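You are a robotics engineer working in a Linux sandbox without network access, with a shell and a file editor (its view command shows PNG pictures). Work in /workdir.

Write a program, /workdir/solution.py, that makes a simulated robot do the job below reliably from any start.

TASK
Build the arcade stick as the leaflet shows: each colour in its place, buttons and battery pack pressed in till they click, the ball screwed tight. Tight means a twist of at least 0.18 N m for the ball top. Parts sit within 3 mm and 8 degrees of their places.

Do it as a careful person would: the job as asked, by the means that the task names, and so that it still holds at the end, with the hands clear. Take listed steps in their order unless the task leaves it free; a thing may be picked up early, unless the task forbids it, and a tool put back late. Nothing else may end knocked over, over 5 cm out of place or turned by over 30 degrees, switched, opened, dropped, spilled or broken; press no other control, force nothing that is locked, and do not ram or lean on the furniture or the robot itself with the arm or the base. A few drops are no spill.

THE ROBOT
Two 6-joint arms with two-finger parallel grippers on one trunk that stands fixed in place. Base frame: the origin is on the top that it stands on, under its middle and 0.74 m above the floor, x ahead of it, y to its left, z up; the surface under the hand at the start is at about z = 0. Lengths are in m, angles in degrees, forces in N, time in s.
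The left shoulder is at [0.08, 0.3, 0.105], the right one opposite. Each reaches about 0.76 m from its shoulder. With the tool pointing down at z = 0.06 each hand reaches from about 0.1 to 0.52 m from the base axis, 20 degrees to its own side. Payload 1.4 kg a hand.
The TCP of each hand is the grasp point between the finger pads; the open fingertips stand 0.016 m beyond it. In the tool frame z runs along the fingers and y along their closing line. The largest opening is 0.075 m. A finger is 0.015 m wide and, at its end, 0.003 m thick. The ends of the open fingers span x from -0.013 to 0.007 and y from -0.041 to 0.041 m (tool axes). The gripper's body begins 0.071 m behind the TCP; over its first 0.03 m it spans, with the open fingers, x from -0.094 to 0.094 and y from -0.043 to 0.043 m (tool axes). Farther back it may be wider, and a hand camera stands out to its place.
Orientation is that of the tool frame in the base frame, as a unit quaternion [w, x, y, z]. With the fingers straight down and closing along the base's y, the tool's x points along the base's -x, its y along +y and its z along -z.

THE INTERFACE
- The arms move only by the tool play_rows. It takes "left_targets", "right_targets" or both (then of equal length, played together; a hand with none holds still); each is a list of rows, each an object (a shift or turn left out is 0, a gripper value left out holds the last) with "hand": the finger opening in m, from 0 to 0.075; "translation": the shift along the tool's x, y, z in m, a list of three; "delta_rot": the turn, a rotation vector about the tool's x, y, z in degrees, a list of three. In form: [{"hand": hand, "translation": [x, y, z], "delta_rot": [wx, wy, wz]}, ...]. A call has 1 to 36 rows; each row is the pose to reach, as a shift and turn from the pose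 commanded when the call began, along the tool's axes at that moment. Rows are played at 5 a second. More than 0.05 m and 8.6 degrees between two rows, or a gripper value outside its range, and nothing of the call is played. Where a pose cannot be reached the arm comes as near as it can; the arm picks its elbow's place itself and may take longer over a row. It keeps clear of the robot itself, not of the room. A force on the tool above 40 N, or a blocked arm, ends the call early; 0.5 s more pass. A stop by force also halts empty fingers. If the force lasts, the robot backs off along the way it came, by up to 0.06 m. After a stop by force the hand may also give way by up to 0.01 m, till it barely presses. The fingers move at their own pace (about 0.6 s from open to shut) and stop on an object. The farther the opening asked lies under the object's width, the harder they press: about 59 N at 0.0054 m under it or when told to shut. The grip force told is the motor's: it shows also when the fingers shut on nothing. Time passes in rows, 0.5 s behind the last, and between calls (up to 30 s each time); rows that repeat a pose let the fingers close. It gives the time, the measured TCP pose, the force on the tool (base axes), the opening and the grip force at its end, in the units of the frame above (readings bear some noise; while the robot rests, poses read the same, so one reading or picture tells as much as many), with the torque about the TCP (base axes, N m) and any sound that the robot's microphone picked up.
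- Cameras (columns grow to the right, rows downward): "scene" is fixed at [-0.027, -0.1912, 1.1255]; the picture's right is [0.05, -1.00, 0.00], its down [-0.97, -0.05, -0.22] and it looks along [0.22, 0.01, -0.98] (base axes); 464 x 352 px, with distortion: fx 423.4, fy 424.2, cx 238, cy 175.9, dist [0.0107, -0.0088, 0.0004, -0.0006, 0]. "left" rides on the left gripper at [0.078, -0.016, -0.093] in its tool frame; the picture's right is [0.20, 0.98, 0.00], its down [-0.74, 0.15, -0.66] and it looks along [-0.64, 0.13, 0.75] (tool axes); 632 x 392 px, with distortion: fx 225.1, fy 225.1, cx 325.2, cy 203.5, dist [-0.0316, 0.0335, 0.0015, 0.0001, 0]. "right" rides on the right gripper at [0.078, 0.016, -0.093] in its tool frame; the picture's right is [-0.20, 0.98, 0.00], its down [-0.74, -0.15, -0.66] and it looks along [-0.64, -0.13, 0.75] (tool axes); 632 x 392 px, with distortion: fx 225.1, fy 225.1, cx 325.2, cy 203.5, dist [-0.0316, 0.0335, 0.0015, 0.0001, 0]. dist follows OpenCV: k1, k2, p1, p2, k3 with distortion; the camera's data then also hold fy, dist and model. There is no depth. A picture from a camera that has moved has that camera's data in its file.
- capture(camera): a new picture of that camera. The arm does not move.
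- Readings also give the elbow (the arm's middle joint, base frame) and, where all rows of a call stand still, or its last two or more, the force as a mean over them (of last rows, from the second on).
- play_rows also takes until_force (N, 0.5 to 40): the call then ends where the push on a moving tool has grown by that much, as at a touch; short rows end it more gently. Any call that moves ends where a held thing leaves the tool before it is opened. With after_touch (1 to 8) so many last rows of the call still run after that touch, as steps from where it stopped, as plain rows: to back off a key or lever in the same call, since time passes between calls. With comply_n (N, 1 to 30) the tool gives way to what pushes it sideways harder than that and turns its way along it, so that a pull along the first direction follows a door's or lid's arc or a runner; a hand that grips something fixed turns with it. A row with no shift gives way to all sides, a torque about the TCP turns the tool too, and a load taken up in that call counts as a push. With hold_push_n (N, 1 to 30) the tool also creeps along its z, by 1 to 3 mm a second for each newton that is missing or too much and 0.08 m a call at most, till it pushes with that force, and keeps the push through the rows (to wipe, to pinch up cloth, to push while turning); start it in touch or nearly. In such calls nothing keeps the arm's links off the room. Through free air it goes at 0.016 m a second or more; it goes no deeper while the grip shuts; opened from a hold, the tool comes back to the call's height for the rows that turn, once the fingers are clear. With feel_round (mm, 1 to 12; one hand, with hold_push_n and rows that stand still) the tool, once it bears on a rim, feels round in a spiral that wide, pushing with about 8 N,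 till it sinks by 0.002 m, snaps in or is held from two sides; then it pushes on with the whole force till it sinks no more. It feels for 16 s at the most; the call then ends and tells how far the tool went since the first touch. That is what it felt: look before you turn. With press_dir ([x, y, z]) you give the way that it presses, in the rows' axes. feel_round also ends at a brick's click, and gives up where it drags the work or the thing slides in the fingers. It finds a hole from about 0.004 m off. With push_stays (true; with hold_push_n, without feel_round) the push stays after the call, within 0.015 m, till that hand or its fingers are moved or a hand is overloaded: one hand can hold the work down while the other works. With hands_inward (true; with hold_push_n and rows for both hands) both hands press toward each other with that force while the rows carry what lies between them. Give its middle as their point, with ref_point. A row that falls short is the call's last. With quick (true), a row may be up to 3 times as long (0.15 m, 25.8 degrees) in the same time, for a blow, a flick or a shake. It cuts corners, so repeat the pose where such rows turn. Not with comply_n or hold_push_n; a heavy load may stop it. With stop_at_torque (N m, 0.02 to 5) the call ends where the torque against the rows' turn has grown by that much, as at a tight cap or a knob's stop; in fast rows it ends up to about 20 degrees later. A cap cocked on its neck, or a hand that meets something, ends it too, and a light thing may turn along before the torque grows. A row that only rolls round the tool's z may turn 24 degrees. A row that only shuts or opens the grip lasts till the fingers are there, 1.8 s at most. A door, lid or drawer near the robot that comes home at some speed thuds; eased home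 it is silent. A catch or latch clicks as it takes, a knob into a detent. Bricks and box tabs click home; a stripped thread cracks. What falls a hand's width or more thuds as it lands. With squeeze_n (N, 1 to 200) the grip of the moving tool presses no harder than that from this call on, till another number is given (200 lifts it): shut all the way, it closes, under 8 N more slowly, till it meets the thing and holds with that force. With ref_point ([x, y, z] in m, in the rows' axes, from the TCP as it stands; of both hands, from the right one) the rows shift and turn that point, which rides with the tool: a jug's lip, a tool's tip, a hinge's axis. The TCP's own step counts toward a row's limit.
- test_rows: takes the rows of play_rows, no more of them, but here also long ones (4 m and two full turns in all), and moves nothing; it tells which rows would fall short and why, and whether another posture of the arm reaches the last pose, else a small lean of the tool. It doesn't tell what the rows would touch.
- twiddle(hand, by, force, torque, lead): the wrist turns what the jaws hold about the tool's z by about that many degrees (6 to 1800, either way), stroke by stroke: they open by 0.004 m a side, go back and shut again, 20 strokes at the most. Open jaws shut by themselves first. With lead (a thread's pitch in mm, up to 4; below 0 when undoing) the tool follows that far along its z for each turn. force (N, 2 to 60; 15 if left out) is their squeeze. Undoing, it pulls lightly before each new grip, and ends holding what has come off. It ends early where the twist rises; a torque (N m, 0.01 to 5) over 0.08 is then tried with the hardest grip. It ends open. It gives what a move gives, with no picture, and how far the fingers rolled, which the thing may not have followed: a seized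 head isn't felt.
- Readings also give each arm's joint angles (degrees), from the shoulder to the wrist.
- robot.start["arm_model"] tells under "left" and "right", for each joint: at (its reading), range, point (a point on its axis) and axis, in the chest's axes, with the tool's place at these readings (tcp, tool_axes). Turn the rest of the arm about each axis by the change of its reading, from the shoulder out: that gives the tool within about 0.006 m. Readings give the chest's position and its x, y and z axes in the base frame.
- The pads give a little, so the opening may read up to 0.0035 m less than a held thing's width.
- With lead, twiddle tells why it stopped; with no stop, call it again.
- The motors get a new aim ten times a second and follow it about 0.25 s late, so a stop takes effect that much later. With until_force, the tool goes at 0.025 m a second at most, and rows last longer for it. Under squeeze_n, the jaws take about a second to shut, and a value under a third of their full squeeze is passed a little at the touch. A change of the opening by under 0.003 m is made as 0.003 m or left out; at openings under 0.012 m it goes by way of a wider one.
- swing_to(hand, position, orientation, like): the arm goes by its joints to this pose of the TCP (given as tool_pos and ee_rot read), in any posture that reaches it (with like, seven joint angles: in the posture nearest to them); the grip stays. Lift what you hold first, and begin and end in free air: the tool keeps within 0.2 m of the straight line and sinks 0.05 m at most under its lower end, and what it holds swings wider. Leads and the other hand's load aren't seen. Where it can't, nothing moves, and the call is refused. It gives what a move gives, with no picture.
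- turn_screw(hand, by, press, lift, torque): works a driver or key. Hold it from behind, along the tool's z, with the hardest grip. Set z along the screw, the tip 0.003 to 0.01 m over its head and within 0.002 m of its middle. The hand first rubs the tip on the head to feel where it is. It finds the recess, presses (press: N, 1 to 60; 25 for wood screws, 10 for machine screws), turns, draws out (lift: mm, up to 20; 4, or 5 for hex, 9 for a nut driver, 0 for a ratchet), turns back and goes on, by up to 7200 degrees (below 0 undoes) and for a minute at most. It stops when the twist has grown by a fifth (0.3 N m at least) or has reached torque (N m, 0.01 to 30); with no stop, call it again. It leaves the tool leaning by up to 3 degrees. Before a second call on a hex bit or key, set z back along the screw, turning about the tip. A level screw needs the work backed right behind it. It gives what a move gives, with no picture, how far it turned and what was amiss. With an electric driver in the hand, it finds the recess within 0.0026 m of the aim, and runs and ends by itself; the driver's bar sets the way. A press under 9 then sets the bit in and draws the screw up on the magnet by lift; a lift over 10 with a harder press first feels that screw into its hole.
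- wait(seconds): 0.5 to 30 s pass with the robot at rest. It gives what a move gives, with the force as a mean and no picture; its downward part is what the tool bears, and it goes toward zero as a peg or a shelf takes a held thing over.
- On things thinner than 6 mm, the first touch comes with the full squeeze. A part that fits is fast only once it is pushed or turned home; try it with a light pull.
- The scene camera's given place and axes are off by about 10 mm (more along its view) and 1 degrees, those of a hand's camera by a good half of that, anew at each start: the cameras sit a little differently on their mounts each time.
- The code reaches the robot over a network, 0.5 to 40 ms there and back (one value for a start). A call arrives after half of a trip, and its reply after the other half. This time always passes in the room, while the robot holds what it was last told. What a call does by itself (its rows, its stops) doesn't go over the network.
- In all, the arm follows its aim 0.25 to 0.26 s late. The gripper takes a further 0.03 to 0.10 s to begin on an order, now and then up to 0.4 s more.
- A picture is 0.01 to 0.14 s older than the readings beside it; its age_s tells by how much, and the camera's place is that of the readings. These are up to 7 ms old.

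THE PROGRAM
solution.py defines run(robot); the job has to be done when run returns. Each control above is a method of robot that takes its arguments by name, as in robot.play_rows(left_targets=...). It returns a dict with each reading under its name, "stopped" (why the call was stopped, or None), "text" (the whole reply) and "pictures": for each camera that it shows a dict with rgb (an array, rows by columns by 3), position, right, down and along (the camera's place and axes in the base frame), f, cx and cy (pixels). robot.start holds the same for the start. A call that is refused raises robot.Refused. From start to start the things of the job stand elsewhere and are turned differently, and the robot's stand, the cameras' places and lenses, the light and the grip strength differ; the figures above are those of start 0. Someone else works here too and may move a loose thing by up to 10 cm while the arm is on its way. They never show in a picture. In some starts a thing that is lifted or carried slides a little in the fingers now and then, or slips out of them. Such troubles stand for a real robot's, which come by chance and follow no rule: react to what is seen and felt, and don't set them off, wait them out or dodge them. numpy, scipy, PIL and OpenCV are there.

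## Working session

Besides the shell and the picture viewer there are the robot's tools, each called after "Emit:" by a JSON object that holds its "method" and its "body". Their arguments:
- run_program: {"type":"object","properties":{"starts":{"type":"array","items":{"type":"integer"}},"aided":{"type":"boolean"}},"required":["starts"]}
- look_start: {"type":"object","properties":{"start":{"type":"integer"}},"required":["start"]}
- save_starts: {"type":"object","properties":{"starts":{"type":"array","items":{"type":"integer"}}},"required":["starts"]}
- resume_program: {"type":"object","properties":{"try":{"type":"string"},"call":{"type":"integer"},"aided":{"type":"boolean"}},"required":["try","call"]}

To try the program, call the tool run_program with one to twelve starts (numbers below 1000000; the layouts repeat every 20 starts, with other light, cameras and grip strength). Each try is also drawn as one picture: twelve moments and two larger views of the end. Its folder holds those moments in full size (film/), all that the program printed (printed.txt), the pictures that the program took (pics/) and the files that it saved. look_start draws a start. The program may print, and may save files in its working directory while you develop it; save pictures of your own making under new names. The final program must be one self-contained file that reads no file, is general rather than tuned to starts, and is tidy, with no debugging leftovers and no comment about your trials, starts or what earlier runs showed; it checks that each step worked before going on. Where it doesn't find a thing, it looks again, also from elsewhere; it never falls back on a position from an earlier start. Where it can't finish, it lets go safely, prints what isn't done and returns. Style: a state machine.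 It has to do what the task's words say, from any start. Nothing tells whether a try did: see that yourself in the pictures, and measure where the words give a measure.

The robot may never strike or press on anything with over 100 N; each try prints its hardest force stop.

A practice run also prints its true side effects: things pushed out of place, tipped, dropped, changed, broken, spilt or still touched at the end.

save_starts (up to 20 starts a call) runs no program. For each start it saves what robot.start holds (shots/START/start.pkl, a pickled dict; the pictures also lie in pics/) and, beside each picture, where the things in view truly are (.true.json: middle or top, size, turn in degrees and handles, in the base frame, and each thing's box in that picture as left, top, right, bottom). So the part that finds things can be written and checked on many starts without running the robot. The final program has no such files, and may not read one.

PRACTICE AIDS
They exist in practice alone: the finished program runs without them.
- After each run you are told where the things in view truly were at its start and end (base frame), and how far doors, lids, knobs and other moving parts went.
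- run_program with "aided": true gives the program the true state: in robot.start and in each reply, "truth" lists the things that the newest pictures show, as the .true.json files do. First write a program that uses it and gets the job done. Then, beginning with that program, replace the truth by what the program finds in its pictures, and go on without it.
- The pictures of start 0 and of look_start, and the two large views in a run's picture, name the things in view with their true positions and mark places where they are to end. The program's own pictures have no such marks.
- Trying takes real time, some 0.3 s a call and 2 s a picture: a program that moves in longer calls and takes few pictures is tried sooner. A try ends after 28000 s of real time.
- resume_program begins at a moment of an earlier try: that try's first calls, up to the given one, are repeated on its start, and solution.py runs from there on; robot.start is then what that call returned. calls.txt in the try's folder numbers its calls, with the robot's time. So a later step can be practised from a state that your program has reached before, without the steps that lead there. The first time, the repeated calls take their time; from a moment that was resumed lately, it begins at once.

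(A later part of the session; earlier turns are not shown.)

```bash
cd /workdir && wc -l src/*.py && cat mk.sh && cat src/s1.py src/s2.py
```

```text
    49 src/dev.py
   130 src/s1.py
   211 src/s2.py
   489 src/s3.py
   264 src/s4.py
    88 src/s5.py
   214 src/s6.py
   135 src/s7.py
   454 src/s8.py
    30 src/x1.py
    16 src/x2.py
    75 src/x3.py
    16 src/x4.py
     8 src/x5.py
    21 src/x6.py
    12 src/x7.py
  2212 total
#!/bin/bash
# usage: mk.sh [extra files...]  -> S.py (library) and solution.py (with harness)
cd /workdir; cat src/s[0-9].py > S.py; [ -f src/tmp.py ] && cat src/tmp.py >> S.py
cat S.py "$@" src/dev.py > solution.py; python -c "import solution"
"""Builds the arcade stick: buttons, battery pack, dust cover, sleeve and ball top.

Lengths are in metres, angles in degrees, poses are 4 x 4 matrices in the base frame.
"""
import collections
import functools
import itertools
from dataclasses import dataclass, field

import cv2
import numpy as np
from scipy import ndimage
from scipy.optimize import least_squares
from scipy.spatial import ConvexHull
from scipy.spatial.transform import Rotation

MM = 0.001


# ---------------------------------------------------------------- geometry

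def shift(x=0.0, y=0.0, z=0.0):
    pose = np.eye(4)
    pose[:3, 3] = x, y, z
    return pose


def turn(axis, degrees):
    i, j = {"x": (1, 2), "y": (2, 0), "z": (0, 1)}[axis]
    pose = np.eye(4)
    pose[i, i] = pose[j, j] = np.cos(np.radians(degrees))
    pose[j, i] = np.sin(np.radians(degrees))
    pose[i, j] = -pose[j, i]
    return pose


def inv(pose):
    return np.linalg.inv(pose)


def carry(pose, points):
    return points @ pose[:3, :3].T + pose[:3, 3]


def from_step(step):
    """Pose from a shift and a rotation vector."""
    pose = shift(*step[:3])
    pose[:3, :3] = cv2.Rodrigues(np.radians(np.asarray(step[3:], float)))[0]
    return pose


def to_step(pose):
    return np.r_[pose[:3, 3], Rotation.from_matrix(pose[:3, :3]).as_rotvec(degrees=True)]


def yaw_of(pose):
    return np.degrees(np.arctan2(pose[1, 0], pose[0, 0]))


def tilt_of(pose):
    return np.degrees(np.arccos(np.clip(pose[2, 2], -1, 1)))


def level(pose, height):
    """A pose stood upright at a height."""
    return shift(*pose[:2, 3], height) @ turn("z", yaw_of(pose))


def wrap(degrees, period=360):
    return (degrees + period / 2) % period - period / 2


def apart(a, b):
    """Level distance between two poses."""
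    return np.hypot(*(a[:2, 3] - b[:2, 3]))


DOWN = turn("y", 180)
SIDES = {"left": -1, "right": 1}
UPPER_ARM, FOREARM, WRIST, ELBOW_CRANK = 0.264, 0.2523, 0.074, 13.77
FLANGE_TO_TCP = shift(0.044, 0, 0.1663)
JOINT_LOW = np.array([-148, -88, 20, -87, 2, -117])
JOINT_HIGH = np.array([173, 118, 175, 87, 178, 117])


def foot(side):
    return shift(0.06, -0.3 * side, 0.105)


def links(side, q):
    """Frames of the shoulder, the elbow, the two wrist joints and the TCP."""
    shoulder = foot(side) @ turn("z", side * q[0]) @ shift(0.02) @ turn("y", q[1])
    elbow = shoulder @ shift(z=UPPER_ARM) @ turn("y", q[2] - ELBOW_CRANK)
    wrist = elbow @ shift(z=FOREARM) @ turn("y", q[3] + ELBOW_CRANK)
    flange = wrist @ shift(z=WRIST) @ turn("x", side * (q[4] - 90)) @ turn("z", side * q[5])
    return shoulder, elbow, wrist, flange, flange @ FLANGE_TO_TCP


def forward(side, q):
    return links(side, q)[-1]


def stance_of(side, tool):
    """A TCP pose as the flange's place, its pitch, and its lean and roll in the wrist."""
    flange = tool @ inv(FLANGE_TO_TCP)
    x, y = flange[:2, 3] - foot(side)[:2, 3]
    m = turn("z", -np.degrees(np.arctan2(y, x))) @ flange
    angles = np.degrees([np.arctan2(m[0, 2], m[2, 2]) % (2 * np.pi), -np.arcsin(m[1, 2]), np.arctan2(m[1, 0], m[1, 1])])
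    return np.r_[flange[:3, 3], angles]


def joints_at(side, stance):
    """Joint angles for a stance; beyond its reach the elbow comes out past its range."""
    x, y, z = stance[:3] - foot(side)[:3, 3]
    pitch, lean, roll = stance[3:]
    out, up = np.hypot(x, y) - 0.02 - WRIST * np.sin(np.radians(pitch)), z - WRIST * np.cos(np.radians(pitch))
    bend = np.arccos(np.clip((out ** 2 + up ** 2 - UPPER_ARM ** 2 - FOREARM ** 2) / (2 * UPPER_ARM * FOREARM), -1, 1))
    lift = np.degrees(np.arctan2(out, up) - np.arctan2(FOREARM * np.sin(bend), UPPER_ARM + FOREARM * np.cos(bend)))
    elbow = np.degrees(bend) + ELBOW_CRANK
    return np.array([side * np.degrees(np.arctan2(y, x)), lift, elbow, pitch - lift - elbow, 90 + side * lean, side * roll])


def inverse(side, tool):
    return joints_at(side, stance_of(side, tool))


def joint_room(q):
    """Degrees left to the nearest end of a joint's range."""
    return min((q - JOINT_LOW).min(), (JOINT_HIGH - q).min())


# ---------------------------------------------------------------- the kit and the gripper

def lathe(*profile, sides=40):
    """Corners of a convex turned body, from (radius, height) pairs in mm."""
    angle = np.linspace(0, 2 * np.pi, sides, endpoint=False)
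    return np.vstack([np.c_[r * np.cos(angle), r * np.sin(angle), np.full(sides, z)] for r, z in profile]) * MM


def slab(length, width, corner, *heights):
    """Corners of a box with rounded upright edges, from sizes in mm."""
    rim = lathe((corner, 0), sides=24) @ turn("z", 7.5)[:3, :3].T
    rim[:, :2] += np.sign(rim[:, :2]) * (np.array([length, width]) / 2 - corner) * MM
    return np.vstack([rim + [0, 0, z * MM] for z in heights])


ROUND = 10   # the step in which a round part's yaws are tried


@dataclass(frozen=True, eq=False)
class Kind:
    """Shape of a part and how to hold it; its frame is at the middle of its underside."""
    pieces: tuple       # convex pieces
    width: float        # between the jaws
    waist: float        # height at which the pads bear on it
    tips: float         # height of the fingertips on it
    sunk: float = 0.0   # depth of its underside below the panel when it is home
    creases: tuple = ()   # rings along which its surface bends or ends
    symmetry: int = ROUND   # the turn after which it looks the same
    tumble: float = 0.0     # the turn about its y by which it has fallen over

    def corners(self):
        return np.vstack(self.pieces)

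    @property
    def height(self):
        return self.corners[:, 2].max()

    @property
    def radius(self):
        return np.hypot(*self.corners[:, :2].T).max()

    def faces(self):
        return [np.unique(ConvexHull(piece).equations.round(6), axis=0) for piece in self.pieces]

    def hides(self, points, eye):
        """Which points on its surface the part hides from an eye."""
        hidden = np.zeros(len(points), bool)
        for faces in self.faces:
            slopes = (eye - points) @ faces[:, :3].T + 1e-12
            crossings = -(points @ faces[:, :3].T + faces[:, 3] + 0.25 * MM) / slopes
            hidden |= np.where(slopes < 0, crossings, 0).max(1) < np.where(slopes > 0, crossings, np.inf).min(1)
        return hidden

    def grasp(self, tilt=0, lean=0):
        """Pose of the tool in the part's frame; it closes along the part's y, tilts about it and leans about its x."""
        tool = shift(z=self.waist) @ turn("x", lean) @ turn("y", tilt) @ DOWN @ shift(x=MM)
        slant = self.width / 2 * abs(tool[2, 1])
        return tool @ shift(z=(max(self.tips - slant, slant) - tip_height(tool)) / tool[2, 2])

    def turned(self, pose):
        """The poses in which the part looks the same."""
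        return [pose @ turn("z", yaw) for yaw in range(0, 360, self.symmetry)]

    def resting(self, rotation):
        """Pose of the part when it is turned about its waist and touches the table."""
        pose = rotation @ shift(z=-self.waist)
        return shift(z=-carry(pose, self.corners)[:, 2].min()) @ pose

    def toppled(self, tumble, symmetry, yaw=0):
        """The shape that the part has when it has fallen over."""
        pose = self.resting(turn("y", tumble) @ turn("z", yaw))
        pieces, creases = (tuple(carry(pose, points) for points in group) for group in (self.pieces, self.creases))
        waist = carry(pose, np.array([0, 0, self.waist]))[2]
        return Kind(pieces, np.ptp(np.vstack(pieces)[:, 1]), waist, max(waist - 8 * MM, MM), 0, creases, symmetry, tumble)

    def righted(self, grasp):
        """A grasp with the part turned as nearly upright as the hand's body allows above the table."""
        points = hand_points(round(self.width + BERTH, 3))
        grasps = [self.resting(turn("y", angle - self.tumble)) @ grasp for angle in sorted(range(-60, 181, 3), key=abs)]
        return next((tool for tool in grasps if tool[2, 2] < 0 and carry(tool, points[points[:, 2] < -0.03])[:, 2].min() > 7 * MM), grasp)


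def button(r):
    pieces = (lathe((r - 4.4, 0), (r - 2.6, 2.3), (r - 2.6, 15)),
              lathe((r - 1.7, 14.5), (r, 16), (r, 17), (r - 1.2, 18.8)),
              lathe((r - 4.7, 18), (r - 4.7, 26), (0.7 * (r - 4.7), 27.6), (0.3 * (r - 4.7), 28.5)))
    return Kind(pieces, 2 * r * MM, 17 * MM, 10 * MM, 14.8 * MM, (lathe((r - 4.7, 26)), lathe((r - 1.2, 18.8)), lathe((r - 4.4, 0))))


def ring(r, height, bevel, waist, tips, sunk):
    creases = [lathe(corner) for corner in ((5, 0), (5, height), (r - 0.2, 0.7), (r - 0.2, height - 0.7))]
    body = lathe((r - bevel, 0), (r, bevel), (r, height - bevel), (r - bevel, height))
    return Kind((body,), 2 * r * MM, waist * MM, tips * MM, sunk * MM, tuple(creases))


BIG_BUTTON, SMALL_BUTTON = button(17), button(14)
COVER, SLEEVE = ring(18, 8, 0.3, 5, 1, 0), ring(8.6, 22, 0.7, 12, 5, -8)
PACK = Kind((np.vstack([slab(52.5, 28.5, 4, 0), slab(54.5, 30.5, 4, 2, 20)]), np.vstack([slab(62, 36, 4, 19.5, 29.3), slab(58.5, 32.5, 4, 32)])),
            36 * MM, 25 * MM, 16 * MM, 20 * MM, (slab(58.5, 32.5, 4, 32), slab(62, 36, 4, 29.3), slab(52.5, 28.5, 4, 0)), 180)
BALL = Kind((lathe(*[(17.2 * np.cos(a), 13.5 + 17.2 * np.sin(a)) for a in np.radians(np.arange(-50, 90, 10))]),),
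            35 * MM, 13.5 * MM, 4 * MM, -35 * MM)
TOPPLED = {kind: (kind.toppled(80, 360), kind.toppled(180, ROUND)) for kind in (BIG_BUTTON, SMALL_BUTTON)}
TOPPLED.update({PACK: (PACK.toppled(81, 360, 90), PACK.toppled(180, 180, 90)), SLEEVE: (SLEEVE.toppled(90, 180),)})

# The case's frame is at the middle of its panel, x to the player's right.
PANEL_HEIGHT, PANEL_THICKNESS = 46 * MM, 3 * MM
PANEL = slab(300, 180, 14, 0)
CASE_BODY = slab(304, 184, 14, 0, -PANEL_HEIGHT / MM)
SHAFT = (-95, -22)
SHAFT_LENGTH, SHAFT_SHOULDER = 42 * MM, 31 * MM
SHAFT_BODY = lathe((4.5, 0), (4.5, SHAFT_LENGTH / MM), sides=16) + np.r_[SHAFT, 0] * MM

# The leaflet's steps: name, kind, colour and place on the panel in mm.
LEAFLET = (
    ("red button", BIG_BUTTON, "red", (-12, 4)),
    ("yellow button", BIG_BUTTON, "yellow", (32, 14)),
    ("green button", BIG_BUTTON, "green", (76, 14)),
    ("blue button", BIG_BUTTON, "blue", (120, 8)),
    ("orange button", BIG_BUTTON, "orange", (-12, -42)),
    ("white button", BIG_BUTTON, "white", (32, -32)),
    ("purple button", BIG_BUTTON, "purple", (76, -32)),
    ("pink button", BIG_BUTTON, "pink", (120, -38)),
    ("battery pack", PACK, "teal", (-75, 56)),
    ("select button", SMALL_BUTTON, "black", (62, 63)),
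    ("start button", SMALL_BUTTON, "black", (108, 63)),
    ("dust cover", COVER, "white", SHAFT),
    ("sleeve", SLEEVE, "grey", SHAFT),
    ("ball top", BALL, "red", SHAFT),
)
HOLES = {BIG_BUTTON: lathe((15, 0), sides=24), SMALL_BUTTON: lathe((12, 0), sides=20), PACK: slab(57, 31, 0.5, 0)}


class Part:
    """One of the kit's parts and where it belongs."""

    def __init__(self, name, kind, colour, place):
        self.name, self.kind, self.colour = name, kind, colour
        self.home = shift(place[0] * MM, place[1] * MM, -kind.sunk)
        self.entry = self.home @ shift(z=kind.sunk + (0 if kind in HOLES else SHAFT_LENGTH))
        self.shapes = (kind,) + TOPPLED.get(kind, ())
        self.placed = self.done = False   # in its place; and pressed or screwed home as well
        self.failures = 0
        self.shunned = []                 # poses of the tool at which something went wrong with it


# Depths below the panel or the shaft's top at which a part that is being lowered is checked; at the last it is let go.
STAGES = {BIG_BUTTON: (8,), SMALL_BUTTON: (8,), PACK: (7, 13), COVER: (7, 18, 38), SLEEVE: (7, 18, 31), BALL: (7,)}

BERTH = 14 * MM      # by which the fingers open wider than a part to take it
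WIDE_BERTH = 20 * MM   # if it is only roughly known
RELEASE = 8 * MM     # and to let it go

# One finger in the tool frame, y counted from its pad.
TIP = 16 * MM
FINGER = np.array([[7, 0, 16], [7, 2.35, 16], [7.75, 6.92, -11.5], [8.36, 18.4, -40],
                   [-5.15, -0.1, 16], [-41.3, 1.6, -25], [-5.15, 2.35, 16]]) * MM
FINGER_ROOT = np.array([[8, 0, -11.5], [8, 7, -11.5], [-29, 0, -11.5], [-29, 7, -11.5],
                        [10, -1, -58], [10, 26, -48], [10, 26, -58], [-75, 0, -62], [-75, 26, -62]]) * MM
PALM = np.array(list(itertools.product((-94, -8), (-58, 58), (-62, -130)))) * MM
CAMERA = np.array(list(itertools.product((55, 100), (-42, 42), (-78, -130)))) * MM
FOOT_PLATE, FOOT_SWEEP = slab(72, 200, 4, 0), lathe((70, 0))
WRIST_MOTOR = np.array(list(itertools.product((-115, -80, -45), (-38, 0, 38), (WRIST / MM + 35,)))) * MM


def tip_height(tool):
    """Height of the lowest corner of the fingertips."""
    return carry(tool, FINGER[[0, 4]])[:, 2].min()


def with_tips_at(tool, height):
    return shift(z=height - tip_height(tool)) @ tool


@functools.lru_cache
def hand_points(opening):
    """Points on the underside of the hand, in the tool frame."""
    points = []
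    for z, back, thick in ((16, -13, 3), (2, -20, 5), (-12, -32, 7), (-26, -45, 13), (-40, -60, 19), (-50, -75, 26)):
        across = np.linspace(back, 8, 2 + (8 - back) // 18)
        points += itertools.product(across, [sign * (opening / MM / 2 + y) for sign in (-1, 1) for y in (0, thick)], [z])
    points += itertools.product(np.linspace(-96, -8, 5), np.linspace(-52, 52, 5), [-62])
    points += itertools.product(np.linspace(30, 98, 4), np.linspace(-32, 32, 3), [-71])
    return np.array(points) * MM


@functools.lru_cache
def hand_balls(side, opening):
    """Balls that fill the gripper and its camera: middles in the tool frame, and radii."""
    pad = opening / MM / 2
    half = ((-1, pad, 10, 7), (2, pad + 7, -25, 8), (0, pad + 12, -47, 12), (-30, pad + 8, -25, 8), (-50, pad + 9, -44, 12),
            (-4, 37, -64, 16), (-39, 35, -69, 18), (-76, 30, -65, 22))
    camera = [(40, 6 * side, -100, 8), (82, 19 * side, -94, 16), (81, 19 * side, -116, 21)]
    return np.array([(x, sign * y, z, r) for x, y, z, r in half for sign in (-1, 1)] + camera) * MM


def fingers(opening):
    """Convex pieces of both fingers in the tool frame."""
    point = np.vstack([FINGER[[0, 1, 4, 6]], FINGER_ROOT[:4]])
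    return [(piece + [0, opening / 2, 0]) * [1, sign, 1] for piece in (point, FINGER_ROOT) for sign in (-1, 1)]


def camera_mount(side):
    """Nominal pose of a hand's camera in its tool frame."""
    axes = np.array([[-0.2 * side, 0.98, 0], [-0.7395, -0.151 * side, -0.656], [-0.643, -0.1325 * side, 0.754]])
    pose = shift(0.0776, 0.016 * side, -0.0938)
    pose[:3, :3] = Rotation.from_matrix(axes.T).as_matrix()
    return pose
```

```bash
cd /workdir && cat src/s8.py
```

```text
# ---------------------------------------------------------------- the job

CARRYING_GRIP = 20     # N
HARDEST_PRESS = 32     # N
TIGHT = 0.38           # N m as read, which includes the wrist's friction
THREAD_PITCH = 1 * MM
MOST_FAILURES = 12     # with one part


class Job:
    """The state machine: each state is a method that returns the next one, or None at the end."""

    def __init__(self, robot):
        self.robot, self.bench = robot, Bench(robot)
        self.part, self.thing = self.bench.parts[0], None
        self.pick, self.direct = None, False   # the stance for taking the part up, and whether it goes home in that grasp
        self.place = None      # of the part on the table, or where it was last known to be
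        self.target = None     # its pose in the case's frame when it is home
        self.goal = None       # the pose of the tool that is being worked at
        self.held = None       # the part's pose in the tool frame while a hand has it
        self.gripped = 0.0     # the opening of that hand
        self.misses = 0        # failures since it was taken up
        self.stroke = []       # the ball's yaws through which the wrist can turn it, clockwise
        self.turned = self.start_height = 0.0

    def run(self):
        state, stops = self.prepare, 0
        while state and stops < 60:
            print(state.__name__.upper(), self.part.name if state.__name__ == "think" else "", self.robot.n)  #D
            try:
                state = state()
            except (Interrupted, self.robot.Refused) as trouble:
                state, stops = self.failed(self.recover, trouble), stops + 1
        missing = [part.name for part in self.bench.parts if not part.done]
        print("Not done: " + ", ".join(missing) if missing else "The arcade stick is built.")

    @property
    def arm(self):
        return self.pick.arm

    def failed(self, then, why):
        """Counts a setback against the present part and names the state to go on with."""
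        print(f"{self.part.name}: {why}")
        print("!! FAILED", why)  #D
        self.part.failures += 1
        self.misses += 1
        if self.goal is not None:
            self.part.shunned.append(self.goal)
        return then if self.part.failures <= MOST_FAILURES else self.give_up

    # Getting to know the table

    def prepare(self):
        bench = self.bench
        bench.overview(self.robot.start["pictures"]["scene"])
        for arm in bench.arms:
            arm.follow(arm.way_to(READY))
            arm.fold(FOLDED)
            arm.find_camera()
        bench.overview()
        for arm in bench.arms:
            arm.elbow_room = max(arm.elbow_room, bench.room.breadth(arm.side) - 0.3 - 0.08)
        print("elbow room", [arm.elbow_room for arm in bench.arms])  #D
        bench.wonder()
        return self.calibrate

    def calibrate(self):
        """Ties each arm to the case, which must not have moved meanwhile."""
        bench = self.bench
        for arm in bench.arms:
            for _ in range(3):
                views, case = bench.calibrate(arm), bench.case
                if bench.overview() < 6 * MM:
                    bench.case = case
                    break
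            print("cal", arm.name, len(views), mm(arm.base[:3, 3]), arm.offsets)  #D
            for q, view in views:
                bench.take_in(arm, q, view)
        return self.survey if bench.workers else self.failed(self.calibrate, "the case is not made out")

    def survey(self):
        bench = self.bench
        for _ in range(4):
            if all(bench.find(part) for part in bench.parts) or not bench.explore():
                break
        return self.choose

    # Taking a part up

    def choose(self):
        """Takes the next step of the leaflet; what goes on the shaft needs what lies under it."""
        for part in self.bench.parts if self.bench.workers else ():
            if not part.done and part.failures <= MOST_FAILURES:
                self.part, self.place = part, self.place if part is self.part else None
                return self.think
            if not part.done and part.kind not in HOLES:
                break
        return self.finish

    def think(self):
        self.thing, self.goal = self.bench.find(self.part, 0.8), None
        if self.thing is None:
            return self.search
        self.place = self.thing.pose
        self.pick, self.direct = Planner(self.bench, self.part, self.thing).pick(self.place)
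        if self.pick is None:
            self.bench.wonder(self.place)
            self.bench.explore()
            self.thing.doubt(self.part)
            return self.failed(self.think, "no way to take it")
        print("  plan", self.pick.arm.name, self.direct, "tilt %.0f lean %.0f cost %.1f yaw %.0f" % (180 - tilt_of(self.pick.grasp), 57.3 * self.pick.grasp[2, 1], self.pick.cost, yaw_of(self.pick.place)), self.arm.joints_for(self.pick.poses[1]).round(), mm(self.place[:2, 3]))  #D
        return self.approach

    def search(self):
        """Looks round where the part last was, then everywhere."""
        for near, views in ((self.place, 4), (None, 10)):
            self.bench.wonder(near)
            for _ in range(views):
                self.bench.explore()
                if self.bench.find(self.part):
                    return self.think
        self.bench.overview()
        self.part.failures += 4
        return self.failed(self.search, "not found")

    def forget(self):
        self.bench.things = [thing for thing in self.bench.things if thing is not self.thing]

    def approach(self):
        """Hovers over the part and makes sure that it is there, with room for the fingers."""
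        bench, pick, kind = self.bench, self.pick, self.part.kind
        self.goal = pick.poses[0]
        bench.travel(pick.arm, pick.arm.joints_for(self.goal), kind.width + BERTH)
        view = self.arm.look()
        bench.take_in(self.arm, self.arm.q, view)
        if self.thing not in bench.things or self.thing.likeness(self.part) < 1:
            self.thing.doubt(self.part)
            return self.failed(self.think, "not where it was")
        place = bench.locate(view, self.part, pick.place, 14 * MM)
        if place is None:
            self.forget()
            return self.failed(self.think, "not made out")
        self.place = self.thing.pose = place
        lowest = self.arm.joints_for(with_tips_at(place @ pick.grasp, 0))
        if bench.clearance(but=self.thing).of_arm(self.arm, [lowest], self.arm.opening) > pick.cost + 40:
            return self.failed(self.think, "something is in the way")
        return self.straddle

    def straddle(self):
        """Lowers the open fingers round the part till they touch the table, which tells its height."""
        bench, arm, grasp, kind = self.bench, self.arm, self.pick.grasp, self.part.kind
        slant = arm.opening / 2 * abs(grasp[2, 1])
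        arm.glide(with_tips_at(self.place @ grasp, kind.height + slant + 8 * MM))
        view = arm.look()
        place = bench.locate(view, self.part, self.place, 6 * MM)
        if place is None:
            self.thing.doubt(self.part)
            return self.failed(self.retreat, "gone from under the hand")
        arm.settle(with_tips_at(place @ grasp, kind.height + slant + 8 * MM), 1.8 * MM)
        table = arm.feel(place @ grasp, slant) - slant
        print("   table %.1f push %.1f" % (table / MM, arm.push))  #D
        if table > 12 * MM:
            self.thing.doubt(self.part)
            return self.failed(self.retreat, "the fingers met something")
        to_eye = view.pose[:3, 3] - place[:3, 3] - [0, 0, kind.height / 2]
        self.place = shift(*to_eye * table / to_eye[2]) @ place
        return self.take

    def take(self):
        bench, arm, grasp = self.bench, self.arm, self.pick.grasp
        arm.settle(self.place @ grasp, 1.2 * MM)
        place = bench.locate(arm.look(), self.part, self.place, 4 * MM)
        if place is None:
            return self.failed(self.retreat, "gone from between the fingers")
        arm.settle(place @ grasp, 2.5 * MM)
        miss = to_step(grasp @ inv(arm.tool) @ place)
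        print("   take", mm(miss))  #D
        if not self.close_on(inv(grasp) @ from_step(miss * [1, 0, 1, 0, 1, 0])):
            self.thing.doubt(self.part)
            return self.failed(self.retreat, "not the width of the part")
        self.forget()
        arm.rise(HOVER - self.part.kind.tips)
        return self.bring if self.direct else self.set_down

    def close_on(self, held):
        """Grips the part, expected at a pose in the tool frame; returns whether the opening bears that out."""
        arm, width = self.arm, self.part.kind.width
        arm.grip(0, squeeze_n=CARRYING_GRIP)
        print("   opening %.1f" % (arm.opening / MM))  #D
        if -4 * MM < arm.opening - width < 1.5 * MM:
            self.held, self.gripped, self.misses, arm.heard_snap = held, arm.opening, 0, False
        else:
            arm.grip(width + BERTH)
        return self.held is not None

    def has_hold(self):
        return abs(self.arm.opening - self.gripped) < 2 * MM

    def clear(self, arm):
        """Lifts a hand clear of the loose parts and, over the case, of the shaft."""
        height = 0.11 if self.bench.on_case(arm.tool[None, :3, 3], 0.01)[0] else HOVER
        if height > tip_height(arm.tool) + 5 * MM:
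            arm.rise(height - tip_height(arm.tool))

    def retreat(self):
        self.clear(self.arm)
        return self.think

    def lost(self):
        arm = self.arm
        self.held, self.place, self.goal = None, arm.tool, None
        self.clear(arm)
        arm.look()  #D
        return self.failed(self.search, "dropped")

    def set_down(self):
        """Stands the part on the table, to be taken up anew."""
        bench, arm, kind = self.bench, self.arm, self.part.kind
        if not self.has_hold():
            return self.lost
        rest = Planner(bench, self.part).rest(arm, inv(self.held))
        self.goal = rest.poses[0] if rest else self.pick.poses[0]
        print("  rest", rest and (round(rest.cost, 1), mm(rest.place[:2, 3]), arm.joints_for(self.goal).round()))  #D
        bench.travel(arm, arm.joints_for(self.goal))
        if not self.has_hold():
            return self.lost
        tips = tip_height(inv(self.held))
        arm.glide(with_tips_at(self.goal, tips + 0.012))
        arm.feel(self.goal, tips, pace=0.002)
        arm.relax()
        arm.grip(kind.width + BERTH)
        self.place, self.held, self.goal = level(arm.tool @ self.held, 0), None, None
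        bench.things.append(Thing([Sighting(kind, self.part.colour, self.place, 0.5, (arm.tool @ arm.mount)[:3, 3])]))
        self.clear(arm)
        return self.failed(self.think, "set down for a new grasp")

    # Putting it in its place

    def over_home(self, height):
        """Pose of the tool with the part's underside at a height above its hole or the shaft."""
        part = self.part
        return self.bench.case @ shift(z=(part.entry - part.home)[2, 3] + height) @ self.target @ inv(self.held)

    def look_at_work(self):
        """Corrects the poses of the part in the hand and of the case; returns whether the case was made out."""
        arm, kind = self.arm, self.part.kind
        view = arm.look()
        if self.held is not None:
            fit = fit_held(view, kind, inv(arm.mount) @ self.held)
            print("   held", mm(to_step(inv(self.held) @ arm.mount @ fit.pose)), fit.hits, round(fit.share, 2))  #D
            if fit.beats(0.35):
                self.held = self.held @ from_step(to_step(inv(self.held) @ arm.mount @ fit.pose) * [1, 0, 1, 0, 1, 0])
            view.hidden |= view.covered([carry(inv(arm.mount) @ self.held, piece) for piece in kind.pieces], 4)
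        return self.bench.sight_case(view)

    def bring(self):
        """Takes the part over its place, high enough to clear the shaft, and finds the case from there."""
        bench, arm, part = self.bench, self.arm, self.part
        if not self.has_hold():
            return self.lost
        stance = Planner(bench, part).fit(arm, inv(self.held)) if self.misses < 4 else None
        if stance is None:
            return self.set_down
        self.goal, self.target = stance.poses[0], part.home @ turn("z", yaw_of(stance.place) - yaw_of(bench.case))
        bench.travel(arm, arm.eased(self.over_home(SHAFT_LENGTH + 0.012 - part.entry[2, 3])))
        if not self.has_hold():
            return self.lost
        before = bench.case
        if not self.look_at_work():
            bench.overview()
            return self.failed(self.bring, "the case has moved")
        return self.align if apart(before, bench.case) < 0.015 else self.failed(self.bring, "the case has shifted")

    def align(self):
        """Holds the part just over its place; after a miss, a little to either side of it."""
        arm = self.arm
        arm.glide(self.over_home(9 * MM))
        if not self.has_hold():
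            return self.lost
        if not self.look_at_work():
            return self.failed(self.bring, "the case is not made out")
        self.held = self.held @ shift((0, 0, 2 * MM, -2 * MM)[self.misses % 4])
        arm.settle(self.over_home(5 * MM))
        print("   align", mm(to_step(inv(self.over_home(5 * MM)) @ arm.tool)), self.robot.n)  #D
        return self.insert if self.has_hold() else self.lost

    def insert(self):
        """Lowers the part gently, stage by stage; on the shaft's shoulder it is rubbed to and fro till it passes."""
        arm, kind = self.arm, self.part.kind
        for stage, depth in enumerate(STAGES[kind]):
            goal = self.over_home(-depth * MM)
            arm.glide(goal, pace=0.002)
            for radius, bearing in ((6, 0), (7, 30), (8, 15), (8, 45)) if stage and kind not in HOLES else ():
                if tip_height(arm.tool) - tip_height(goal) < 3.5 * MM:
                    break
                print("   insert gap %.1f push %.1f" % ((tip_height(arm.tool) - tip_height(goal)) / MM, arm.push), mm(to_step(inv(goal) @ arm.tool)))  #D
                arm.rub(radius * MM, bearing)
            gap = tip_height(arm.tool) - tip_height(goal)
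            print("   insert gap %.1f push %.1f" % (gap / MM, arm.push), mm(to_step(inv(goal) @ arm.tool)))  #D
            if not self.has_hold():
                return self.lost
            if gap > 3.5 * MM:
                if stage == 0 and gap > (depth + 2) * MM:
                    self.held = self.held @ shift(z=depth * MM - gap)
                arm.relax()
                arm.rise(tip_height(self.over_home(9 * MM)) - tip_height(arm.tool))
                return self.failed(self.align if self.misses < 3 else self.set_down, "it does not go in")
        self.part.placed = True
        return self.start_thread if kind is BALL else self.let_go

    def let_go(self):
        arm, part = self.arm, self.part
        arm.grip(part.kind.width + RELEASE)
        self.held, self.goal = None, arm.tool
        top = (self.bench.case @ part.home)[2, 3] + part.kind.height
        arm.rise(max(top, 0 if part.kind in HOLES else PANEL_HEIGHT + SHAFT_LENGTH) + 0.016 - tip_height(arm.tool))
        if part.kind in HOLES:
            return self.press
        part.done = part.failures <= MOST_FAILURES
        arm.look()  #D
        return self.choose

    def press(self):
        """Presses on the part's top with the shut fingertips till it clicks."""
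        arm, part = self.arm, self.part
        self.look_at_work()
        top = self.bench.case @ self.target @ shift(z=part.kind.height)
        tool = shift(*top[:3, 3] - self.goal[:3, 3]) @ self.goal @ shift(z=-TIP)
        tool = with_tips_at(tool, top[2, 3])
        arm.grip(0)
        arm.settle(shift(z=10 * MM) @ tool, 1.5 * MM)
        arm.touch(tool, 6 * MM, pace=0.003)
        for _ in range(10):
            gap = tip_height(arm.tool) - top[2, 3]
            print("   press gap %.1f push %.1f" % (gap / MM, arm.push), mm(to_step(inv(tool) @ arm.tool)))  #D
            if arm.heard_snap or arm.push > HARDEST_PRESS or not -5 * MM < gap < 6 * MM:
                break
            arm.force(shift(z=-6 * MM))
        arm.relax()
        arm.rise(0.018)
        part.done = arm.heard_snap
        return self.choose if part.done else self.failed(self.press if gap < 4 * MM else self.take_out, "no click")

    def take_out(self):
        """Takes a part that sits askew out of its hole again."""
        arm, kind = self.arm, self.part.kind
        arm.grip(kind.width + RELEASE)
        arm.settle(with_tips_at(self.goal, tip_height(arm.tool)), 1.5 * MM)
        arm.glide(self.goal, pace=0.004)
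        if not self.close_on(inv(self.pick.grasp)):
            return self.failed(self.give_up, "stuck askew")
        self.part.placed = False
        arm.rise(0.03)
        self.look_at_work()
        return self.set_down

    # Screwing the ball on

    def on_shaft(self, yaw, press=0.0):
        """Joint readings with the ball at a yaw, as far down the thread as it has been turned."""
        tool = level(self.bench.case @ self.part.home, 0)
        tool = tool @ turn("z", yaw - yaw_of(tool)) @ inv(self.held)
        return self.arm.joints_for(with_tips_at(tool, self.start_height - THREAD_PITCH * self.turned / 360 - press))

    def ball_yaw(self):
        middle = (self.stroke[0] + self.stroke[-1]) / 2
        return middle + wrap(yaw_of(self.arm.tool @ self.held) - middle)

    def start_thread(self):
        """Rests the ball on the thread and works out how far the wrist can turn it either way."""
        arm, clearance = self.arm, self.bench.clearance(shaft=False)
        self.start_height = arm.feel(self.over_home(0), tip_height(arm.tool), pace=0.002)
        self.turned, yaw, ends = 0.0, yaw_of(arm.tool @ self.held), []
        print("   thread %.1f" % ((self.start_height - tip_height(self.over_home(0))) / MM))  #D
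        for way in (6, -6):
            yaws = list(itertools.takewhile(
                lambda to: joint_room(q := self.on_shaft(to)) > 4 and arm.allows(q) and clearance.cost([arm.underside(q, 0.045)])[0] < 20,
                yaw + way * np.arange(1, 45)))
            while yaws and not arm.passes([self.on_shaft(to, 8 * MM) for to in yaws]):
                yaws = yaws[:-2]
            ends.append(yaws)
        self.stroke = ends[0][::-1] + [yaw] + ends[1]
        print("   stroke", len(self.stroke) * 6)  #D
        return self.screw if len(self.stroke) > 4 else self.failed(self.give_up, "no room to turn it")

    def screw(self):
        """Turns the ball through one stroke of the wrist, unless the twist rises."""
        arm, before = self.arm, self.ball_yaw()
        arm.grip(0, squeeze_n=200)
        try:
            arm.follow([self.on_shaft(yaw, 5 * MM) for yaw in self.stroke if yaw < before - 2] or [arm.q], stop_at_torque=0.2)
            following = self.regrip
        except Interrupted:
            following = self.tighten
        self.turned += before - self.ball_yaw()
        print("   turned %.0f twist %.2f z %.1f" % (self.turned, arm.twist, tip_height(arm.tool) / MM), tr(self.robot, "ball top", "arcade stick case"))  #D
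        return following if self.turned < 10 * 360 else self.failed(self.give_up, "it does not get tight")

    def regrip(self):
        """Opens the fingers and winds the wrist back."""
        arm, now = self.arm, self.ball_yaw()
        arm.relax()
        arm.grip(BALL.width + BERTH)
        arm.follow([self.on_shaft(yaw) for yaw in self.stroke[::-1] if yaw > now] or [arm.q])
        arm.settle(arm.tool_at(self.on_shaft(self.stroke[0])), 1.2 * MM)
        return self.screw

    def tighten(self):
        """Twists in small steps, bearing down to keep the case still, till the mean of the last readings says tight."""
        arm, axis, before = self.arm, level(self.bench.case @ self.part.home, 0), self.ball_yaw()
        arm.force(shift(z=-8 * MM))
        twists = []
        while self.ball_yaw() > self.stroke[-1] + 3 and len(twists) < 20:
            arm.force(axis @ turn("z", -3) @ inv(axis))
            twists.append(arm.twist)
            if len(twists) >= 5 and not TIGHT / 3 < np.mean(twists[-5:]) < TIGHT:
                break
        print("   tighten %.1f" % (before - self.ball_yaw()), twists, tr(self.robot, "ball top", "arcade stick case"))  #D
        self.turned += before - self.ball_yaw()
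        arm.relax()
        if len(twists) >= 5 and np.mean(twists[-5:]) >= TIGHT:
            return self.let_go
        return self.regrip if len(twists) < 5 or max(twists) > TIGHT / 2 else self.screw

    # Trouble and the end

    def recover(self):
        """Backs out of a move that was stopped."""
        arm, part = self.bench.busy, self.part
        if not self.bench.workers:
            return self.calibrate
        if part.placed and not part.done:
            return self.let_go if part.kind is not BALL or self.held is None else self.regrip if self.stroke else self.start_thread
        if self.held is not None and not self.has_hold():
            return self.lost
        if arm:
            self.clear(arm)
        return self.choose if self.held is None else self.bring if self.direct else self.set_down

    def give_up(self):
        """Leaves the part, standing on the table if it is still in the hand."""
        self.part.failures += MOST_FAILURES
        if self.held is None:
            return self.choose
        return self.let_go if self.part.placed else self.set_down

    def finish(self):
        self.bench.park()


def run(robot):
    Job(robot).run()
```

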